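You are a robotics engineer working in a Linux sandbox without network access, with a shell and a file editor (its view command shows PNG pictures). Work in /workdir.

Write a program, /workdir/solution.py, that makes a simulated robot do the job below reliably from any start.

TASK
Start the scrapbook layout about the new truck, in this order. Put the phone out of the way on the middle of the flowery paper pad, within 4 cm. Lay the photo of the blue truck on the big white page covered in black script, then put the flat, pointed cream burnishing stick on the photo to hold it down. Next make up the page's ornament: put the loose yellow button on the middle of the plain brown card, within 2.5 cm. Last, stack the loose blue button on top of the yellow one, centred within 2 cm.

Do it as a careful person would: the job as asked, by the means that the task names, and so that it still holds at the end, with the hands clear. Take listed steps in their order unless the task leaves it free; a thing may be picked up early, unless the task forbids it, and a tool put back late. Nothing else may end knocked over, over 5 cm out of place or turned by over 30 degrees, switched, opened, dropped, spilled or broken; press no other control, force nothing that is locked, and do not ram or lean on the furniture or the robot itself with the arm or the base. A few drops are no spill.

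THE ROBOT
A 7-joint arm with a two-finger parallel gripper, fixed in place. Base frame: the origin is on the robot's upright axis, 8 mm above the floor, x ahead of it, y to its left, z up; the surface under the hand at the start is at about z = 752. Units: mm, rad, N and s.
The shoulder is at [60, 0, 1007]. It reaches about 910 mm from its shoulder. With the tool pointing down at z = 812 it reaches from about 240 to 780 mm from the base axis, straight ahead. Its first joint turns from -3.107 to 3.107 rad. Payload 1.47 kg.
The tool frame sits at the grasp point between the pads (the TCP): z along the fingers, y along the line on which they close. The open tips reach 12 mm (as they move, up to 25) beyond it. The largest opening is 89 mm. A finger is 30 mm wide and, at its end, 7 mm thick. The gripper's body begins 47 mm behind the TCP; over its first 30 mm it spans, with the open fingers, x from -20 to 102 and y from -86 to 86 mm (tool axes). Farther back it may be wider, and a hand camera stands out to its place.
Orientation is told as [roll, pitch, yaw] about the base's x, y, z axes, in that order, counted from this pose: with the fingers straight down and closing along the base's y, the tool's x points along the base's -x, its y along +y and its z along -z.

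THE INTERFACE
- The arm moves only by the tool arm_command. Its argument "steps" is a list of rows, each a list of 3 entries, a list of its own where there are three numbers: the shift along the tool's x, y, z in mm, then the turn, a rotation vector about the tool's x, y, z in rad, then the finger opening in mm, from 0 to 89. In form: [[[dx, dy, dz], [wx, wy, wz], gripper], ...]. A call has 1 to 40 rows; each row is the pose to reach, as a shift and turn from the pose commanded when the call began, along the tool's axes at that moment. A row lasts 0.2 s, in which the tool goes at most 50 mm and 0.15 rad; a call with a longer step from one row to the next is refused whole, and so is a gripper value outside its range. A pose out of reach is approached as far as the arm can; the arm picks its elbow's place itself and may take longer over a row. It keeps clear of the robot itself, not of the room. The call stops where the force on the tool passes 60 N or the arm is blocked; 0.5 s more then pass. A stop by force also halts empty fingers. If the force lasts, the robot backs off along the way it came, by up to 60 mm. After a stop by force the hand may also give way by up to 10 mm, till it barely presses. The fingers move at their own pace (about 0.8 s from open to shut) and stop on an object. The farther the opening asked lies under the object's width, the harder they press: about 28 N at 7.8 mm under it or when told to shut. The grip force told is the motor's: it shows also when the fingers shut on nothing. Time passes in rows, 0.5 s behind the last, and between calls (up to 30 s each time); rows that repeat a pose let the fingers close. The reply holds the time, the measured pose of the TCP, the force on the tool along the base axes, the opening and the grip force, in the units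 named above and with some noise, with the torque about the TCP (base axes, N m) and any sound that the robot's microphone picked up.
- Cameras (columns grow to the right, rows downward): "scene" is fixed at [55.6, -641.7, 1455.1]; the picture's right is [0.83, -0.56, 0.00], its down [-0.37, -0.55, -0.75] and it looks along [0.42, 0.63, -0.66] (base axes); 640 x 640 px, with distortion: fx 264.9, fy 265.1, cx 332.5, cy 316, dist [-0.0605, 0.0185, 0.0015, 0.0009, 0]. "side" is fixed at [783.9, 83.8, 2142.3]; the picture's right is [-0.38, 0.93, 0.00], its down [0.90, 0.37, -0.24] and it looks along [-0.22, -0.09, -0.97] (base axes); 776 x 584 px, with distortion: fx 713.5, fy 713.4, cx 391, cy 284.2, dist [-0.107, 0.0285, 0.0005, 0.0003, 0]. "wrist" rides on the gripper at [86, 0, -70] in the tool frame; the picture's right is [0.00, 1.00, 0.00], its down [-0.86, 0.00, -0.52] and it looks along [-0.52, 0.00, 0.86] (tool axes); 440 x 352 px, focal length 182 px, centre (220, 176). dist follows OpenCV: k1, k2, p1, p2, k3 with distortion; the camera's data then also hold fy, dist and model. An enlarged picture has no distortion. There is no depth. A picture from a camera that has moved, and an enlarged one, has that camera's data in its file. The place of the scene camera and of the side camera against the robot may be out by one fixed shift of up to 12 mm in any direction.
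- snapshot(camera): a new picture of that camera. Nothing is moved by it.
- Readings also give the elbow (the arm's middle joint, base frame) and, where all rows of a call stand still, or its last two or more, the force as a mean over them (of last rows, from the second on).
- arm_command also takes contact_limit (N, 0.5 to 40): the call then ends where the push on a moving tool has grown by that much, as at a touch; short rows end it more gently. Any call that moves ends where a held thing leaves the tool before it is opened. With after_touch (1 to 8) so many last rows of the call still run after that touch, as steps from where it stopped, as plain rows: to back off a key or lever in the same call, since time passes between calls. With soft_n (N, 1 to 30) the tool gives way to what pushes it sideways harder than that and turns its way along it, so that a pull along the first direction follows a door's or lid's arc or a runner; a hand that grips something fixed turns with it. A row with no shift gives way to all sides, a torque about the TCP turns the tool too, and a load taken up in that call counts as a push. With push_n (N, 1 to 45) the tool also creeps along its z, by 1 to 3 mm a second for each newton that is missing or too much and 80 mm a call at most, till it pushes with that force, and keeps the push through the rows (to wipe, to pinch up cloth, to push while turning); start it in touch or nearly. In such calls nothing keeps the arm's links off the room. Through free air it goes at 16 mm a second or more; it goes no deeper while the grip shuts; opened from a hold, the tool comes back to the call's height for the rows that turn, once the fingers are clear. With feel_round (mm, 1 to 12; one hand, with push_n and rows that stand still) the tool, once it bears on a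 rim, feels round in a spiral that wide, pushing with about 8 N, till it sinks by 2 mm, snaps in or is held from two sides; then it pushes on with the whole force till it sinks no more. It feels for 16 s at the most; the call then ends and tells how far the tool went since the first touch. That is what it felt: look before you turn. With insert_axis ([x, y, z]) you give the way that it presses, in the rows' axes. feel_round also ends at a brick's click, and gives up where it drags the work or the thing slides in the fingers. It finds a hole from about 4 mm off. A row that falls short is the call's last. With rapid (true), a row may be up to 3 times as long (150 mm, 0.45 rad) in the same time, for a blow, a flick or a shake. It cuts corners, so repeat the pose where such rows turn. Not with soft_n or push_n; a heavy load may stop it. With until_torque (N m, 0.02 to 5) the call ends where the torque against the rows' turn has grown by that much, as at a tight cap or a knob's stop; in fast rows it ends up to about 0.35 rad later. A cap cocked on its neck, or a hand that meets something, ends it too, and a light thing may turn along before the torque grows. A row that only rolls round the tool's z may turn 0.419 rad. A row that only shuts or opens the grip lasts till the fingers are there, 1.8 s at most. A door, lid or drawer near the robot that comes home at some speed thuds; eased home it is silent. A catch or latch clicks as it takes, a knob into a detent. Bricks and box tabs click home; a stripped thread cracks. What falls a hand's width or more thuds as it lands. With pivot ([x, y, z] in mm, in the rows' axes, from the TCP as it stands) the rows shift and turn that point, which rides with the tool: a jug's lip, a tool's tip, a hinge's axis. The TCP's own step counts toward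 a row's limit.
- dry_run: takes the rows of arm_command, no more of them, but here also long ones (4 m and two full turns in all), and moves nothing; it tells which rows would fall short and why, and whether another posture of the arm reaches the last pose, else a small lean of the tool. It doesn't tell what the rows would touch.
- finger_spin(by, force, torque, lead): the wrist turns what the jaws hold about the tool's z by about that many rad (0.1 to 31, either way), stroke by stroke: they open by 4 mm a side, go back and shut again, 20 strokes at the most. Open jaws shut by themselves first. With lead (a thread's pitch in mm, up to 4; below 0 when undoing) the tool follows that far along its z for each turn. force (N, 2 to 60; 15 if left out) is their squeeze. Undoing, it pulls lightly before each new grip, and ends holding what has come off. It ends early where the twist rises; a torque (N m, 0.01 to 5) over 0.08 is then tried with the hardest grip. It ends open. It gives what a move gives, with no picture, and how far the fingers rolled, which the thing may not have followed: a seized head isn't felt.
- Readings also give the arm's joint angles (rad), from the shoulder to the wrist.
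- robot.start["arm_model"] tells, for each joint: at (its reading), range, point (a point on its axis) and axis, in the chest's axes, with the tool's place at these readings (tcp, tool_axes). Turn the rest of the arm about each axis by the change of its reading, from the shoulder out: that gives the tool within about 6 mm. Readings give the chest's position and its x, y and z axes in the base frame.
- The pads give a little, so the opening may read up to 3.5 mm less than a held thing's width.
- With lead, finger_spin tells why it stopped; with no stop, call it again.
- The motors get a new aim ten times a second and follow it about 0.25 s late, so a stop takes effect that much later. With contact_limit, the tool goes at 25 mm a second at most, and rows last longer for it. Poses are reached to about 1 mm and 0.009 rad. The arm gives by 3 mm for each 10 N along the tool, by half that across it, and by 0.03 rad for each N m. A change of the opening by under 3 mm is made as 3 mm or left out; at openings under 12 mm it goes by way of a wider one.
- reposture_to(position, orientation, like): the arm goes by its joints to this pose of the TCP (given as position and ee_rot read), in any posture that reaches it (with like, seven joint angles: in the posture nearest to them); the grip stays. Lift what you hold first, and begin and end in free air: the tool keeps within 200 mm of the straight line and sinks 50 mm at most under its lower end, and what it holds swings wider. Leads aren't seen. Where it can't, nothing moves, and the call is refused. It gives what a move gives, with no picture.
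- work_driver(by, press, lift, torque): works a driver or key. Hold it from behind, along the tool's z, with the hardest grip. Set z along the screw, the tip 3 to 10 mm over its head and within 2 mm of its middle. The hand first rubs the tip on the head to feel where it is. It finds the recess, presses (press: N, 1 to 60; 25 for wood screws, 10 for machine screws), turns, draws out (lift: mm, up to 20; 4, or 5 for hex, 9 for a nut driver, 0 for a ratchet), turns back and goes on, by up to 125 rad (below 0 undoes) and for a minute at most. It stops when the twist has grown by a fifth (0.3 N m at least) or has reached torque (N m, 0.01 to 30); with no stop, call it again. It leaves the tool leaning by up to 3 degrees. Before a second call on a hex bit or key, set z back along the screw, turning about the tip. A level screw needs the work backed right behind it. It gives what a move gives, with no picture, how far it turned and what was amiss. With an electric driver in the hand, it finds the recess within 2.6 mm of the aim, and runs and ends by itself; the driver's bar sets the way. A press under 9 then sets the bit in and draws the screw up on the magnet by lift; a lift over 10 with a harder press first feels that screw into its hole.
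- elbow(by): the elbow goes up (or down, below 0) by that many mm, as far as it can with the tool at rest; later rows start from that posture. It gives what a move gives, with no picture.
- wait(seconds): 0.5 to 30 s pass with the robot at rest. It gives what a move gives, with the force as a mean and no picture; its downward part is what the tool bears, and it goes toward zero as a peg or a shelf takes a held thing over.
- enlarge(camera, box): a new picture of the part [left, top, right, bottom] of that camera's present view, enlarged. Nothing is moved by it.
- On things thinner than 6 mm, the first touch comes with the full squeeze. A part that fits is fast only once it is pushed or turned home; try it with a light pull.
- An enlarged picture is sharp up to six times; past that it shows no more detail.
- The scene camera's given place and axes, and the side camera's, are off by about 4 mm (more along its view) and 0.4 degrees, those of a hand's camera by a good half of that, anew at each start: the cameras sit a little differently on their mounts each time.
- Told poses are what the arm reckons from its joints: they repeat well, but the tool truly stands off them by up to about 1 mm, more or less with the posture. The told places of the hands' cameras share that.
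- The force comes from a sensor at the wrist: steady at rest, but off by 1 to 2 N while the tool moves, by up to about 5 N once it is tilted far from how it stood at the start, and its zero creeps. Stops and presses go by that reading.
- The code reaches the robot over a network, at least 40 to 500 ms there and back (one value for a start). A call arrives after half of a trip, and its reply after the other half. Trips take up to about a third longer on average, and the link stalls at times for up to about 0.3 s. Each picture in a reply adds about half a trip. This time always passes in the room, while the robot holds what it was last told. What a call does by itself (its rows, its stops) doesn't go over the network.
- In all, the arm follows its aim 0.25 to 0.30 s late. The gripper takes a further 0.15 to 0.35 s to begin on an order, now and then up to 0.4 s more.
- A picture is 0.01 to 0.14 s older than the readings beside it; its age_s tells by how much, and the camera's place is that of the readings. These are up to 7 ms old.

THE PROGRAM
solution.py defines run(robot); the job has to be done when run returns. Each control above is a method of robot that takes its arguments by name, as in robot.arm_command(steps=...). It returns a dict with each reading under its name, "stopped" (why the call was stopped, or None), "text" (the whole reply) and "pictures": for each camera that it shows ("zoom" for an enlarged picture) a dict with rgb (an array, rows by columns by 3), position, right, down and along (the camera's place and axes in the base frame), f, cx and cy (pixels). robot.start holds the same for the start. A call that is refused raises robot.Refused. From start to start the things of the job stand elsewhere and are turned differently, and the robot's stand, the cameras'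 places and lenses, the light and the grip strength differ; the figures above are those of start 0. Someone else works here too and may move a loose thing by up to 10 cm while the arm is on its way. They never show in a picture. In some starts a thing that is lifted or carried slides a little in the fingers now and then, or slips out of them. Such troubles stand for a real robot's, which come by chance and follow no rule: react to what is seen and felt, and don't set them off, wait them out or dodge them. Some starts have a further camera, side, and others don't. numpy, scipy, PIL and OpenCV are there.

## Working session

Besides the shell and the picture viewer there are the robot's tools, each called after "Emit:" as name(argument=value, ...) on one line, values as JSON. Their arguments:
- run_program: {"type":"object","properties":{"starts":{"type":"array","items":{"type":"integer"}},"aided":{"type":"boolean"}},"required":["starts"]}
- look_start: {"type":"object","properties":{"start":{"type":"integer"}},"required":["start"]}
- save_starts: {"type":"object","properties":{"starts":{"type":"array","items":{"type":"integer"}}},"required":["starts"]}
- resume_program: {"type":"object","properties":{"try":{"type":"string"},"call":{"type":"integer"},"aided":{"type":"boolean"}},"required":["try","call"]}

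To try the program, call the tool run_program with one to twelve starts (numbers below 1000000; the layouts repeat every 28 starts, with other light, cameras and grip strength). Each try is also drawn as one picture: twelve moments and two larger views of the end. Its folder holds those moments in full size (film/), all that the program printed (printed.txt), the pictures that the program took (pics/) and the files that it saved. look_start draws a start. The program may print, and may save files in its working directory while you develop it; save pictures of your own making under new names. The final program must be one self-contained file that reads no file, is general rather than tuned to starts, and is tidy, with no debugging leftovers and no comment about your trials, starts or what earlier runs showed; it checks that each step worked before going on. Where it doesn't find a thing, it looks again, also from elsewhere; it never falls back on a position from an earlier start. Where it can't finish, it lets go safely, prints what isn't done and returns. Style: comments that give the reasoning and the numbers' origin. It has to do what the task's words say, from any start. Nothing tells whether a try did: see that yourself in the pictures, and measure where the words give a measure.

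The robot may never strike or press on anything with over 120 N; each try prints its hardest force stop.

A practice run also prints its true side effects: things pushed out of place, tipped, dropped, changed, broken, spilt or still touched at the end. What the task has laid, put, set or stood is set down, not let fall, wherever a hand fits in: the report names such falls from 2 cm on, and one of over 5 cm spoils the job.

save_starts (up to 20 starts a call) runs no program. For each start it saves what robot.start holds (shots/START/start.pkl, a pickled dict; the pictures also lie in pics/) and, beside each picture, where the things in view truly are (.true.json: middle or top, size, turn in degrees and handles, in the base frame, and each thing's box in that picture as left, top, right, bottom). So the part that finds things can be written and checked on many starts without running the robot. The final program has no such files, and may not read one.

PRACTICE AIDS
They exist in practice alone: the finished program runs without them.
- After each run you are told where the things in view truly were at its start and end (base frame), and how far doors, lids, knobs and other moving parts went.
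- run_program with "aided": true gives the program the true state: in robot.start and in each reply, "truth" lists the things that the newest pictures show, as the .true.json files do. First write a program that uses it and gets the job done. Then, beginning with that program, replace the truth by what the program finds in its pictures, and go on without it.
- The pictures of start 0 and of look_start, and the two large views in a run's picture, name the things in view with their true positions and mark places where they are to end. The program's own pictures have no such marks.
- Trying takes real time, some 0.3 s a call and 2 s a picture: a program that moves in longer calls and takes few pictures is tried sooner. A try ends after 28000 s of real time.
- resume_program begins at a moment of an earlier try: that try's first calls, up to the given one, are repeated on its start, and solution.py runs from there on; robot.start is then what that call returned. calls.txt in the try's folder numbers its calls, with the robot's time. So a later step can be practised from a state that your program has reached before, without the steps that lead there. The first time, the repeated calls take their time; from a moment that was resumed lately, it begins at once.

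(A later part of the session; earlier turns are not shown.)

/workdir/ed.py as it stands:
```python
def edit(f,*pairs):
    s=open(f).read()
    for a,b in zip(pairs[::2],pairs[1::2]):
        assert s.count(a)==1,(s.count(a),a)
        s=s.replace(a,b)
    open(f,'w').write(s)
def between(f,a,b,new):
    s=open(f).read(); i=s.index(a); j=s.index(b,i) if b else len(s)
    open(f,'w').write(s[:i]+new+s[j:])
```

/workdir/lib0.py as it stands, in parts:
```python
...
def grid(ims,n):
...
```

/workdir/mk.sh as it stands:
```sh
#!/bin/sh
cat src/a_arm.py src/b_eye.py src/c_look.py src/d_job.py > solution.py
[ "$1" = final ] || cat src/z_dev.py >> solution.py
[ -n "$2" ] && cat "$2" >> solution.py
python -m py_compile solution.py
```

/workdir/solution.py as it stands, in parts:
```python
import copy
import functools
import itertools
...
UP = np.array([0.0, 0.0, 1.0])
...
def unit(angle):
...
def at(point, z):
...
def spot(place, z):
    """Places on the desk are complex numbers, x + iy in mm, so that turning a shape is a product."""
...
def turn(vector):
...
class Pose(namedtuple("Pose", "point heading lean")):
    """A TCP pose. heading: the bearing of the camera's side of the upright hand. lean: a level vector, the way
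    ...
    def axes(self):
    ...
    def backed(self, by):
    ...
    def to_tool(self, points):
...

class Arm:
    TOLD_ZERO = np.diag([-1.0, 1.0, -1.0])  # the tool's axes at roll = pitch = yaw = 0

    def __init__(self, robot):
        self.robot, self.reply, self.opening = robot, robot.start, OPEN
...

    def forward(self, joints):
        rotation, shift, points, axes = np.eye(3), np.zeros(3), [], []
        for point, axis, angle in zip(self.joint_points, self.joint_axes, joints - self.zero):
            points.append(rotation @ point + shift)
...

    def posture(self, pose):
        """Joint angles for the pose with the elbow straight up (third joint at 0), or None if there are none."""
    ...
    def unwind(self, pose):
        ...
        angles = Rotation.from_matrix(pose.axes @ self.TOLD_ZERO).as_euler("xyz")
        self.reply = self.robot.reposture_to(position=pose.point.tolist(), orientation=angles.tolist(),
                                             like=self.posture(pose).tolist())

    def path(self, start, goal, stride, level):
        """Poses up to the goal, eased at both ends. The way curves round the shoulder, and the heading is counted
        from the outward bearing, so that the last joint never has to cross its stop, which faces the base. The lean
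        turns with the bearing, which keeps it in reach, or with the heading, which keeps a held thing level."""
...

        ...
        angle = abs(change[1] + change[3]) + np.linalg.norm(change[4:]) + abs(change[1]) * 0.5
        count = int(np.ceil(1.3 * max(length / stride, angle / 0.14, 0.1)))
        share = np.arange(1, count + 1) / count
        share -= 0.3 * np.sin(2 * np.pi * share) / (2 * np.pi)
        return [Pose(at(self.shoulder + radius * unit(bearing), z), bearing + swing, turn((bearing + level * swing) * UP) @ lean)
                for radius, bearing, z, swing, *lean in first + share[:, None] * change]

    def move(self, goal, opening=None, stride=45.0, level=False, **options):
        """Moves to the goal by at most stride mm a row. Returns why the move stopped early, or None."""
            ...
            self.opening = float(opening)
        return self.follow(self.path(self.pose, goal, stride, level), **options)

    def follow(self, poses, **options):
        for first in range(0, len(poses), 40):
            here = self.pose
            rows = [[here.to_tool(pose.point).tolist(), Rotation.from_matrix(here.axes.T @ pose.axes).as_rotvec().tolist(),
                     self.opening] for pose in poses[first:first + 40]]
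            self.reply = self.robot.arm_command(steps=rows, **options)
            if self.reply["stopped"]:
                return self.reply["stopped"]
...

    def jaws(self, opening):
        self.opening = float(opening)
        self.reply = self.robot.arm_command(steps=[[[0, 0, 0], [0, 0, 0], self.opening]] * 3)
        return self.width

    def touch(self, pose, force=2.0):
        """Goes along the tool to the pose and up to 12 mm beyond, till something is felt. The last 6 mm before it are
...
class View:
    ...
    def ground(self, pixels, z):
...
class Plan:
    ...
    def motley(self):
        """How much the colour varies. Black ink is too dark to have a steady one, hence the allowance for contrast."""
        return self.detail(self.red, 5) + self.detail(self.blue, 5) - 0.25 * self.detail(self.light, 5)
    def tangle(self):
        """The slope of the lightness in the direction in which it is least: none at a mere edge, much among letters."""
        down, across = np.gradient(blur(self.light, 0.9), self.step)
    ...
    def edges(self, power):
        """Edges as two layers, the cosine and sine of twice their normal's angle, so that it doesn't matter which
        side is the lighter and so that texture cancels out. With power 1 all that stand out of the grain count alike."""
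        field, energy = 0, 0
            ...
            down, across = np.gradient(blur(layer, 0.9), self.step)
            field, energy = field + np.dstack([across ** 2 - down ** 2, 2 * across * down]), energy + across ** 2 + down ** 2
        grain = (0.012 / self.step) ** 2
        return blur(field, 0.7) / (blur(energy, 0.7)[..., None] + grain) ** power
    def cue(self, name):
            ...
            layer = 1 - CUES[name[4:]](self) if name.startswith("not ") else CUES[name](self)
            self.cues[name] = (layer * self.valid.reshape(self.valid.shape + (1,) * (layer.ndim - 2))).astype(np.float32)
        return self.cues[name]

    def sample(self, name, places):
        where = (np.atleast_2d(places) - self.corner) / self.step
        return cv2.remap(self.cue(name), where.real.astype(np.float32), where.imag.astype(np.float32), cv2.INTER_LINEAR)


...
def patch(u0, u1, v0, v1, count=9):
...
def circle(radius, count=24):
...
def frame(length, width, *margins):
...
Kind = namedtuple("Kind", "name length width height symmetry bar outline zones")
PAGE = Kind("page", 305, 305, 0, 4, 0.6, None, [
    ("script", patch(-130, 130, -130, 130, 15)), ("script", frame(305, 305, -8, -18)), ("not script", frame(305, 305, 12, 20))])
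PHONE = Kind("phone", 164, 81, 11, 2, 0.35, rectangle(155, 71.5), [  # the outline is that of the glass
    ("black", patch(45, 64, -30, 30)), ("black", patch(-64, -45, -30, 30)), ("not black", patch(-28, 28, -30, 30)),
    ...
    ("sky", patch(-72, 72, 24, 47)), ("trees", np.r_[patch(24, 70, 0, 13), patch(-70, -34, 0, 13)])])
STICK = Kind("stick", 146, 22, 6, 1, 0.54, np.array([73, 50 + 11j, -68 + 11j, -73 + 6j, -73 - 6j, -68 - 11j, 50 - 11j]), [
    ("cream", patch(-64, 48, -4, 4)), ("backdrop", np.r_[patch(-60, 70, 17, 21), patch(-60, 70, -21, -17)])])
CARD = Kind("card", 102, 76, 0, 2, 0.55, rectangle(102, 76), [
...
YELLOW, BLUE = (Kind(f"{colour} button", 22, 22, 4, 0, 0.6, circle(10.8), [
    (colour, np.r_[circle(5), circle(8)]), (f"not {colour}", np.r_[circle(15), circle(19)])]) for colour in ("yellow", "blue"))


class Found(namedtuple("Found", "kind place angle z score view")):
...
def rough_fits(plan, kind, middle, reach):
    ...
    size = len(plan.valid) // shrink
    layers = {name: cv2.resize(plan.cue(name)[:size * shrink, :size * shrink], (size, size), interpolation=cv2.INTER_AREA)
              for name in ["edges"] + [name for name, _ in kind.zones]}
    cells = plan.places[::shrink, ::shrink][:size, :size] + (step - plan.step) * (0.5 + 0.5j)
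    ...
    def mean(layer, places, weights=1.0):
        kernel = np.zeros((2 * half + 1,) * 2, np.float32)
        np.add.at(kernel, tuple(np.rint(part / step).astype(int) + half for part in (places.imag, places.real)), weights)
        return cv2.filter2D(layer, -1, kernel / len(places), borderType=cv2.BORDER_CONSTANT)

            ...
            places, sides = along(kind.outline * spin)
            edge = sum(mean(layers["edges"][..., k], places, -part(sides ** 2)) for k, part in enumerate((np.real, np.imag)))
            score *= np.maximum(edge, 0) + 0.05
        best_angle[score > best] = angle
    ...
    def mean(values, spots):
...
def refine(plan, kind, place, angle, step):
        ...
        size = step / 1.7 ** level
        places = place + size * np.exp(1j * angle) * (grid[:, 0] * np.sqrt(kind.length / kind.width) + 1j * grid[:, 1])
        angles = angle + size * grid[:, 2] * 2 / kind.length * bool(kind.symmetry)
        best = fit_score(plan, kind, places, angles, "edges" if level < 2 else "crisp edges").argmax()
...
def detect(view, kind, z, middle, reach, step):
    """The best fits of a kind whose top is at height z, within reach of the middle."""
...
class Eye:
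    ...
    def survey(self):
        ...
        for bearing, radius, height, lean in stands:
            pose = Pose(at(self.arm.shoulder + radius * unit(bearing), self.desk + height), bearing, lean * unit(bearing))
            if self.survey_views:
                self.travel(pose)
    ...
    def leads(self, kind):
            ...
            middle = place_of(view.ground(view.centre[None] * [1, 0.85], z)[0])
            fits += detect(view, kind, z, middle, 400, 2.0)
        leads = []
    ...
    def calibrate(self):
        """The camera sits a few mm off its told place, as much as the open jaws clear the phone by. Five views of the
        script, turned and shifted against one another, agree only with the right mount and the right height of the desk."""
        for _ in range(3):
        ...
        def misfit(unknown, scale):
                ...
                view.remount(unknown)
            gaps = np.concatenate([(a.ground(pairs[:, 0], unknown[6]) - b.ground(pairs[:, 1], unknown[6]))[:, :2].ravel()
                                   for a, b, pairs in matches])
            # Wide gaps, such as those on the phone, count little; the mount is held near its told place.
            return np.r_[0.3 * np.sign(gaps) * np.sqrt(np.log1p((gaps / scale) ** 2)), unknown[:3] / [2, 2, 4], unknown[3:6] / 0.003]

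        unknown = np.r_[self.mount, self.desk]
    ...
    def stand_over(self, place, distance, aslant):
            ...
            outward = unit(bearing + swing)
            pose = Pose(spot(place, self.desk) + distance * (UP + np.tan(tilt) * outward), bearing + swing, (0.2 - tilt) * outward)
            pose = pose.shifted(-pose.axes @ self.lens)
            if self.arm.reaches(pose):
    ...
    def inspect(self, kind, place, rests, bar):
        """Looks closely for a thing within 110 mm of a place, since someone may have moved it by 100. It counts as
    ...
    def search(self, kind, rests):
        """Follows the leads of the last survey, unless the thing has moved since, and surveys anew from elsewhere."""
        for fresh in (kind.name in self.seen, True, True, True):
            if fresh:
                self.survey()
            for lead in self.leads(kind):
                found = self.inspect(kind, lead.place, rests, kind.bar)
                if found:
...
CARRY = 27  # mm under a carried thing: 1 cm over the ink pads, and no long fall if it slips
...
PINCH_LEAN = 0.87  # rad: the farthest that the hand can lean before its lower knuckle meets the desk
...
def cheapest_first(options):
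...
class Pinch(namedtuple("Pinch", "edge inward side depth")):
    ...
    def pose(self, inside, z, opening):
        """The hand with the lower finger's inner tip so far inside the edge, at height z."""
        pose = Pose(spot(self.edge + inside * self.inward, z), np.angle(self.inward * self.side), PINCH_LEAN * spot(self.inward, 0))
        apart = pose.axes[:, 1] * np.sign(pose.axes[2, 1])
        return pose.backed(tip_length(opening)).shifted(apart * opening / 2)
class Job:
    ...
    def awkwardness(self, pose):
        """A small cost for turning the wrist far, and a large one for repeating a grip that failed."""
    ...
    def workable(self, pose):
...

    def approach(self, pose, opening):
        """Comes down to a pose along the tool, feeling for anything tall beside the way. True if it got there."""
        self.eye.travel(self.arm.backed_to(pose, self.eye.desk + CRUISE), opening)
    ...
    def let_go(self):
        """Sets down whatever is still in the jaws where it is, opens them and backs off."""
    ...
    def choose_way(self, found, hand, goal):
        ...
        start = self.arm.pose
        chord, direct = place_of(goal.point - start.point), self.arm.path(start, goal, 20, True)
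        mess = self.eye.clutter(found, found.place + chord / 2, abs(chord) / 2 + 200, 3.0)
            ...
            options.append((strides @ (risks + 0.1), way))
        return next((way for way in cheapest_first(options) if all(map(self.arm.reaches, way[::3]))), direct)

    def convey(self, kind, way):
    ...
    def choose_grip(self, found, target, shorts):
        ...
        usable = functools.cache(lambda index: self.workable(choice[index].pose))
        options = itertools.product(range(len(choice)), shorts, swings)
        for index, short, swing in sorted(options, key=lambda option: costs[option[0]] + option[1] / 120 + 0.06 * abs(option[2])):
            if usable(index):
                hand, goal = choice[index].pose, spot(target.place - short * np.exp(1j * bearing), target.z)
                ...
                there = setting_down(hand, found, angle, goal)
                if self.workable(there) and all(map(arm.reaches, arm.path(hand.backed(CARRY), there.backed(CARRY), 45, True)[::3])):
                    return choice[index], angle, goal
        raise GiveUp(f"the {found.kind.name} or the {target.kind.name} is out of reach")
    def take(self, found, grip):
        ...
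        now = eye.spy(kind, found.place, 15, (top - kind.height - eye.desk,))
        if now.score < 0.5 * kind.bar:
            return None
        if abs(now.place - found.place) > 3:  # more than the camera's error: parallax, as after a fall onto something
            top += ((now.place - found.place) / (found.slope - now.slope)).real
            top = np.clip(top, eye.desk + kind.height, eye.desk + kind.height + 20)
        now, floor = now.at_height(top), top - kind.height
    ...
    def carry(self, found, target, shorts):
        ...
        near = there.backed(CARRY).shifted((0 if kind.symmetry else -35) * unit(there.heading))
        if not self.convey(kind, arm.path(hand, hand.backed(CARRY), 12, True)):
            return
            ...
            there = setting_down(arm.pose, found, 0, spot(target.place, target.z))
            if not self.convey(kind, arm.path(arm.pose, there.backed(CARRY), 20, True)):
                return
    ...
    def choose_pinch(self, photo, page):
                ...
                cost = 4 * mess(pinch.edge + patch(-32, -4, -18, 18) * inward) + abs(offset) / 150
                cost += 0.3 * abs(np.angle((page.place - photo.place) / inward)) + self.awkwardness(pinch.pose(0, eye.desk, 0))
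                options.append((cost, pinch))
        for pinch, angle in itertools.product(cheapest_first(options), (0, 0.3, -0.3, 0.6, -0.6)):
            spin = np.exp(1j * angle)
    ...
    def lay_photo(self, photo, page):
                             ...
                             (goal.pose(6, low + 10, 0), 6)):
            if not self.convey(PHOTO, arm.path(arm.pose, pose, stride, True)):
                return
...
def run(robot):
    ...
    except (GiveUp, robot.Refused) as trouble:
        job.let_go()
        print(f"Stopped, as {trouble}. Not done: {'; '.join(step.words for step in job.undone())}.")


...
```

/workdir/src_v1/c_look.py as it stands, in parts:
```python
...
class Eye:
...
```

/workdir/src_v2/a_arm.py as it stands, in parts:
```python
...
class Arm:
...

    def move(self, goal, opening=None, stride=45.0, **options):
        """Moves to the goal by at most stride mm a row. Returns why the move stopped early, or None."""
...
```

```bash
cd /workdir && cp -r src src_v5 && cat > e1.py <<'E'
from ed import *
A,B,C,D=('src/'+n+'.py' for n in ('a_arm','b_eye','c_look','d_job'))
edit(A,
'import copy\n','''"""Starts the scrapbook layout: phone on the pad, photo on the page, stick on the photo, two buttons on the card.

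The wrist camera surveys the desk and is calibrated on the page's script. Each thing is found by fitting its outline
and colours to the pictures, looked at again just before the grip, carried low and set down by touch. A step counts as
done only once a new picture shows it so; otherwise it is taken up again from wherever the thing now lies.

Lengths are in mm, angles in rad and forces in N, in the base frame unless said otherwise.
"""
import copy
''',
'''        self.reply = self.robot.reposture_to(position=pose.point.tolist(), orientation=angles.tolist(),
                                             like=self.posture(pose).tolist())
''','''        try:
            self.reply = self.robot.reposture_to(position=pose.point.tolist(), orientation=angles.tolist(),
                                                 like=self.posture(pose).tolist())
        except self.robot.Refused:
            self.move(pose)
''',
'def path(self, start, goal, stride, level):','def path(self, start, goal, stride, level=True):',
'''        return [Pose(at(self.shoulder + radius * unit(bearing), z), bearing + swing, turn((bearing + level * swing) * UP) @ lean)
''','''        return [Pose(at(self.shoulder + radius * unit(bearing), z), bearing + swing,
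                     turn((bearing + level * swing) * UP) @ lean)
''',
'''        count = int(np.ceil(1.3 * max(length / stride, angle / 0.14, 0.1)))
''','''        # A row may turn by 0.15 rad, and the easing makes the middle rows 1.3 times as long as the mean.
        count = int(np.ceil(1.3 * max(length / stride, angle / 0.14, 0.1)))
''',
'stride=45.0, level=False, **options','stride=45.0, **options',
'self.path(self.pose, goal, stride, level), **options','self.path(self.pose, goal, stride, level=False), **options',
'''    def follow(self, poses, **options):
''','''    def follow(self, poses, **options):
        """Passes through the poses, 40 to a call. Returns why the arm stopped early, or None."""
''',
'''            rows = [[here.to_tool(pose.point).tolist(), Rotation.from_matrix(here.axes.T @ pose.axes).as_rotvec().tolist(),
                     self.opening] for pose in poses[first:first + 40]]
''','''            rows = [[here.to_tool(pose.point).tolist(),
                     Rotation.from_matrix(here.axes.T @ pose.axes).as_rotvec().tolist(),
                     self.opening] for pose in poses[first:first + 40]]
''',
'''    def forward(self, joints):
''','''    def forward(self, joints):
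        """The TCP's place and axes at these joint angles, and a point on each joint's axis with its direction."""
''',
'''    def jaws(self, opening):
        self.opening = float(opening)
        self.reply = self.robot.arm_command(steps=[[[0, 0, 0], [0, 0, 0], self.opening]] * 3)
        return self.width
''','''    def jaws(self, opening):
        self.opening = float(opening)
        self.reply = self.robot.arm_command(steps=[[[0, 0, 0], [0, 0, 0], self.opening]] * 3)
''',
'''class Arm:
''','''class Arm:
    """The arm's moves in the base frame, and what it can reach."""

''')
edit(B,
'''            field, energy = field + np.dstack([across ** 2 - down ** 2, 2 * across * down]), energy + across ** 2 + down ** 2
''','''            field = field + np.dstack([across ** 2 - down ** 2, 2 * across * down])
            energy = energy + across ** 2 + down ** 2
''',
'''side is the lighter and so that texture cancels out. With power 1 all that stand out of the grain count alike."""''',
'''side is the lighter and texture cancels out. With power 1 all that stand out of the grain count alike."""''',
'''            self.cues[name] = (layer * self.valid.reshape(self.valid.shape + (1,) * (layer.ndim - 2))).astype(np.float32)
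''','''            self.cues[name] = (layer * (self.valid if layer.ndim == 2 else self.valid[..., None])).astype(np.float32)
''',
'''        where = (np.atleast_2d(places) - self.corner) / self.step
        return cv2.remap(self.cue(name), where.real.astype(np.float32), where.imag.astype(np.float32), cv2.INTER_LINEAR)
''','''        where = (np.atleast_2d(places) - self.corner) / self.step
        return cv2.remap(self.cue(name), np.float32(where.real), np.float32(where.imag), cv2.INTER_LINEAR)
''',
'''"""How much the colour varies. Black ink is too dark to have a steady one, hence the allowance for contrast."""''',
'''"""How much the colour varies. Black ink is too dark for a steady one, hence the allowance for contrast."""''',
'''"""The slope of the lightness in the direction in which it is least: none at a mere edge, much among letters."""''',
'''"""The slope of the lightness the way that it is least: none at a mere edge, much among letters."""''',
'''    ("script", patch(-130, 130, -130, 130, 15)), ("script", frame(305, 305, -8, -18)), ("not script", frame(305, 305, 12, 20))])''',
'''    ("script", patch(-130, 130, -130, 130, 15)), ("script", frame(305, 305, -8, -18)),
    ("not script", frame(305, 305, 12, 20))])''',
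'''STICK = Kind("stick", 146, 22, 6, 1, 0.54, np.array([73, 50 + 11j, -68 + 11j, -73 + 6j, -73 - 6j, -68 - 11j, 50 - 11j]), [
''','''STICK_OUTLINE = np.array([73, 50 + 11j, -68 + 11j, -73 + 6j, -73 - 6j, -68 - 11j, 50 - 11j])
STICK = Kind("stick", 146, 22, 6, 1, 0.54, STICK_OUTLINE, [
''',
'''    (colour, np.r_[circle(5), circle(8)]), (f"not {colour}", np.r_[circle(15), circle(19)])]) for colour in ("yellow", "blue"))''',
'''    (colour, np.r_[circle(5), circle(8)]), (f"not {colour}", np.r_[circle(15), circle(19)])])
    for colour in ("yellow", "blue"))''',
'''    layers = {name: cv2.resize(plan.cue(name)[:size * shrink, :size * shrink], (size, size), interpolation=cv2.INTER_AREA)
''','''    whole = np.s_[:size * shrink, :size * shrink]
    layers = {name: cv2.resize(plan.cue(name)[whole], (size, size), interpolation=cv2.INTER_AREA)
''',
'''        np.add.at(kernel, tuple(np.rint(part / step).astype(int) + half for part in (places.imag, places.real)), weights)
''','''        rows, columns = (np.rint(part / step).astype(int) + half for part in (places.imag, places.real))
        np.add.at(kernel, (rows, columns), weights)
''',
'''            edge = sum(mean(layers["edges"][..., k], places, -part(sides ** 2)) for k, part in enumerate((np.real, np.imag)))
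''','''            cosines, sines = cv2.split(layers["edges"])
            edge = -mean(cosines, places, np.real(sides ** 2)) - mean(sines, places, np.imag(sides ** 2))
''',
'''        places = place + size * np.exp(1j * angle) * (grid[:, 0] * np.sqrt(kind.length / kind.width) + 1j * grid[:, 1])
''','''        places = place + size * np.exp(1j * angle) * (grid[:, 0] * np.sqrt(kind.length / kind.width) + 1j * grid[:, 1])
''')
edit(C,
'fits += detect(view, kind, z, middle, 400, 2.0)','fits += detect(view, kind, z, middle, 500, 2.0)  # out to the borders, since glare may spoil the middle',
'''        """Follows the leads of the last survey, unless the thing has moved since, and surveys anew from elsewhere."""
''','''        """Follows the leads of the last survey, unless the thing has moved since, and surveys anew from elsewhere.
        In an old survey it may have been covered, leaving only look-alikes, so those leads have to fit better."""
''',
'found = self.inspect(kind, lead.place, rests, kind.bar)','found = self.inspect(kind, lead.place, rests, kind.bar * (1 if fresh else 1.2))',
'''            pose = Pose(at(self.arm.shoulder + radius * unit(bearing), self.desk + height), bearing, lean * unit(bearing))
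''','''            outward = unit(bearing)
            pose = Pose(at(self.arm.shoulder + radius * outward, self.desk + height), bearing, lean * outward)
''',
'''as much as the open jaws clear the phone by. Five views of the
        script, turned and shifted against one another, agree only with the right mount and the right height of the desk."""''',
'''as much as the open jaws clear the phone by. Five views of
        the script, turned and shifted against one another, agree only with the right mount and height of the desk."""''',
'''            gaps = np.concatenate([(a.ground(pairs[:, 0], unknown[6]) - b.ground(pairs[:, 1], unknown[6]))[:, :2].ravel()
                                   for a, b, pairs in matches])
''','''            gaps = np.concatenate([a.ground(pairs[:, 0], unknown[6]) - b.ground(pairs[:, 1], unknown[6])
                                   for a, b, pairs in matches])[:, :2].ravel()
''',
'''            return np.r_[0.3 * np.sign(gaps) * np.sqrt(np.log1p((gaps / scale) ** 2)), unknown[:3] / [2, 2, 4], unknown[3:6] / 0.003]
''','''            softened = np.sign(gaps) * np.sqrt(np.log1p((gaps / scale) ** 2))
            return np.r_[0.3 * softened, unknown[:3] / [2, 2, 4], unknown[3:6] / 0.003]
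''',
'''            pose = Pose(spot(place, self.desk) + distance * (UP + np.tan(tilt) * outward), bearing + swing, (0.2 - tilt) * outward)
''','''            viewpoint = spot(place, self.desk) + distance * (UP + np.tan(tilt) * outward)
            pose = Pose(viewpoint, bearing + swing, (0.2 - tilt) * outward)
''')
edit(D,
'self.arm.path(start, goal, 20, True)','self.arm.path(start, goal, 20)',
'arm.path(hand, hand.backed(CARRY), 12, True)','arm.path(hand, hand.backed(CARRY), 12)',
'arm.path(arm.pose, there.backed(CARRY), 20, True)','arm.path(arm.pose, there.backed(CARRY), 20)',
'arm.path(arm.pose, pose, stride, True)','arm.path(arm.pose, pose, stride)',
'''        pose = Pose(spot(self.edge + inside * self.inward, z), np.angle(self.inward * self.side), PINCH_LEAN * spot(self.inward, 0))
''','''        tip = spot(self.edge + inside * self.inward, z)
        pose = Pose(tip, np.angle(self.inward * self.side), PINCH_LEAN * spot(self.inward, 0))
''',
'''        options = itertools.product(range(len(choice)), shorts, swings)
        for index, short, swing in sorted(options, key=lambda option: costs[option[0]] + option[1] / 120 + 0.06 * abs(option[2])):
''','''        options = [(cost + short / 120 + 0.06 * abs(swing), (index, short, swing))
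                   for (index, cost), short, swing in itertools.product(enumerate(costs), shorts, swings)]
        for index, short, swing in cheapest_first(options):
''',
'''                if self.workable(there) and all(map(arm.reaches, arm.path(hand.backed(CARRY), there.backed(CARRY), 45, True)[::3])):
''','''                if self.workable(there) and self.passable(arm.path(hand.backed(CARRY), there.backed(CARRY), 45)):
''',
'''        return next((way for way in cheapest_first(options) if all(map(self.arm.reaches, way[::3]))), direct)
''','''        return next(filter(self.passable, cheapest_first(options)), direct)
''',
'''    def approach(self, pose, opening):
''','''    def passable(self, way):
        return all(map(self.arm.reaches, way[::3]))

    def approach(self, pose, opening):
''',
'''                cost += 0.3 * abs(np.angle((page.place - photo.place) / inward)) + self.awkwardness(pinch.pose(0, eye.desk, 0))
                options.append((cost, pinch))
''','''                cost += 0.3 * abs(np.angle((page.place - photo.place) / inward))
                options.append((cost + self.awkwardness(pinch.pose(0, eye.desk, 0)), pinch))
''',
'''        if now.score < 0.5 * kind.bar:
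            return None
''','''        if now.score < 0.5 * kind.bar:
            if not kind.symmetry:  # a button may also vanish in glare, so the next look is from another side
                self.misses.append(grip.pose)
            return None
''',
'''        job.let_go()
        print(f"Stopped, as {trouble}. Not done: {'; '.join(step.words for step in job.undone())}.")''',
'''        job.let_go()
        left = "; ".join(step.words for step in job.undone()) or "the last look over the layout"
        print(f"Stopped, as {trouble}. Not done: {left}.")''')
E
python e1.py && ./mk.sh final && awk 'length>120{print FILENAME": "FNR": "length": "$0}' src/[a-d]*.py; python -m pyflakes solution.py 2>&1 | head; tail -c 200 solution.py | od -c | tail -3
```

```text
src/b_eye.py: 194: 121:     ("brown", frame(102, 76, -5, -12, -20)), ("smooth", frame(102, 76, -10, -18)), ("not brown", frame(102, 76, 6, 12))])
src/c_look.py: 24: 122:             du, dv = ((a - c) / (2 * (a - 2 * b + c)) for a, b, c in (likeness[v, u - 1:u + 2], likeness[v - 1:v + 2, u]))
python3.13: No module named pyflakes
0000260   e   }   .       N   o   t       d   o   n   e   :       {   l
0000300   e   f   t   }   .   "   )  \n
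0000310
```

```bash
cd /workdir && cat > e2.py <<'E'
from ed import *
edit('src/b_eye.py','''("smooth", frame(102, 76, -10, -18)), ("not brown"''','''("smooth", frame(102, 76, -10, -18)),
    ("not brown"''')
edit('src/c_look.py','''            du, dv = ((a - c) / (2 * (a - 2 * b + c)) for a, b, c in (likeness[v, u - 1:u + 2], likeness[v - 1:v + 2, u]))
''','''            triples = likeness[v, u - 1:u + 2], likeness[v - 1:v + 2, u]
            du, dv = ((a - c) / (2 * (a - 2 * b + c)) for a, b, c in triples)  # the top of a parabola through each
''')
E
python e2.py && ./mk.sh dev && cat lg.py
```

```text
# short digest of a run: only what is unusual
import glob,re,sys,json,os
run=sys.argv[1] if len(sys.argv)>1 and sys.argv[1]!='-' else sorted(glob.glob('runs/*'))[-1].split('/')[1][:3]
for d in sorted(glob.glob(f'runs/{run}_*'),key=lambda x:int(x.split('start')[1].split('_')[0])):
    if not os.path.exists(d+'/log.txt'): print(d,'no log'); continue
    L=open(d+'/log.txt').read().split('\n'); out=[]
    n=lambda k:sum(k in l for l in L)
    sc={}
    for l in L:
        m=re.search(r' spy (.*?) (-?\d+),(-?\d+) (\d+) .* (-?[\d.]+),(-?[\d.]+) a.* s(\d\.\d+)>',l)
        if m:
            far=abs(complex(int(m[2]),int(m[3]))-complex(float(m[5]),float(m[6])))>15 and float(m[7])>.45
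            sc.setdefault(m[1].split()[0][:5].replace('paper','pad'),[]).append('%d'%min(99,float(m[7])*100)+{'15':'h','6':'g'}.get(m[4],'')+'!'*far)
        e=re.search(r'None err ([\d.]+)',l)
        if ('MOVE' in l and not (e and float(e[1])<6)) or ' miss ' in l or ('take' in l and l.rstrip().endswith('None')) or ' draw' in l or 'DROP' in l and len(sys.argv)>2 or 'topple' in l:
            out.append('     '+re.sub(r'; the commanded.*? err',' err',l)[:125])
    print(d[9:],'sv',n(' survey '),'carr',n(' carry '),'lay',n(' lay_photo '),'DONE' if n(' work ')==2 else 'NOT DONE',L[-2],'|',' '.join(k+':'+','.join(v) for k,v in sc.items()))
    for o in out[:8]: print(o)
```

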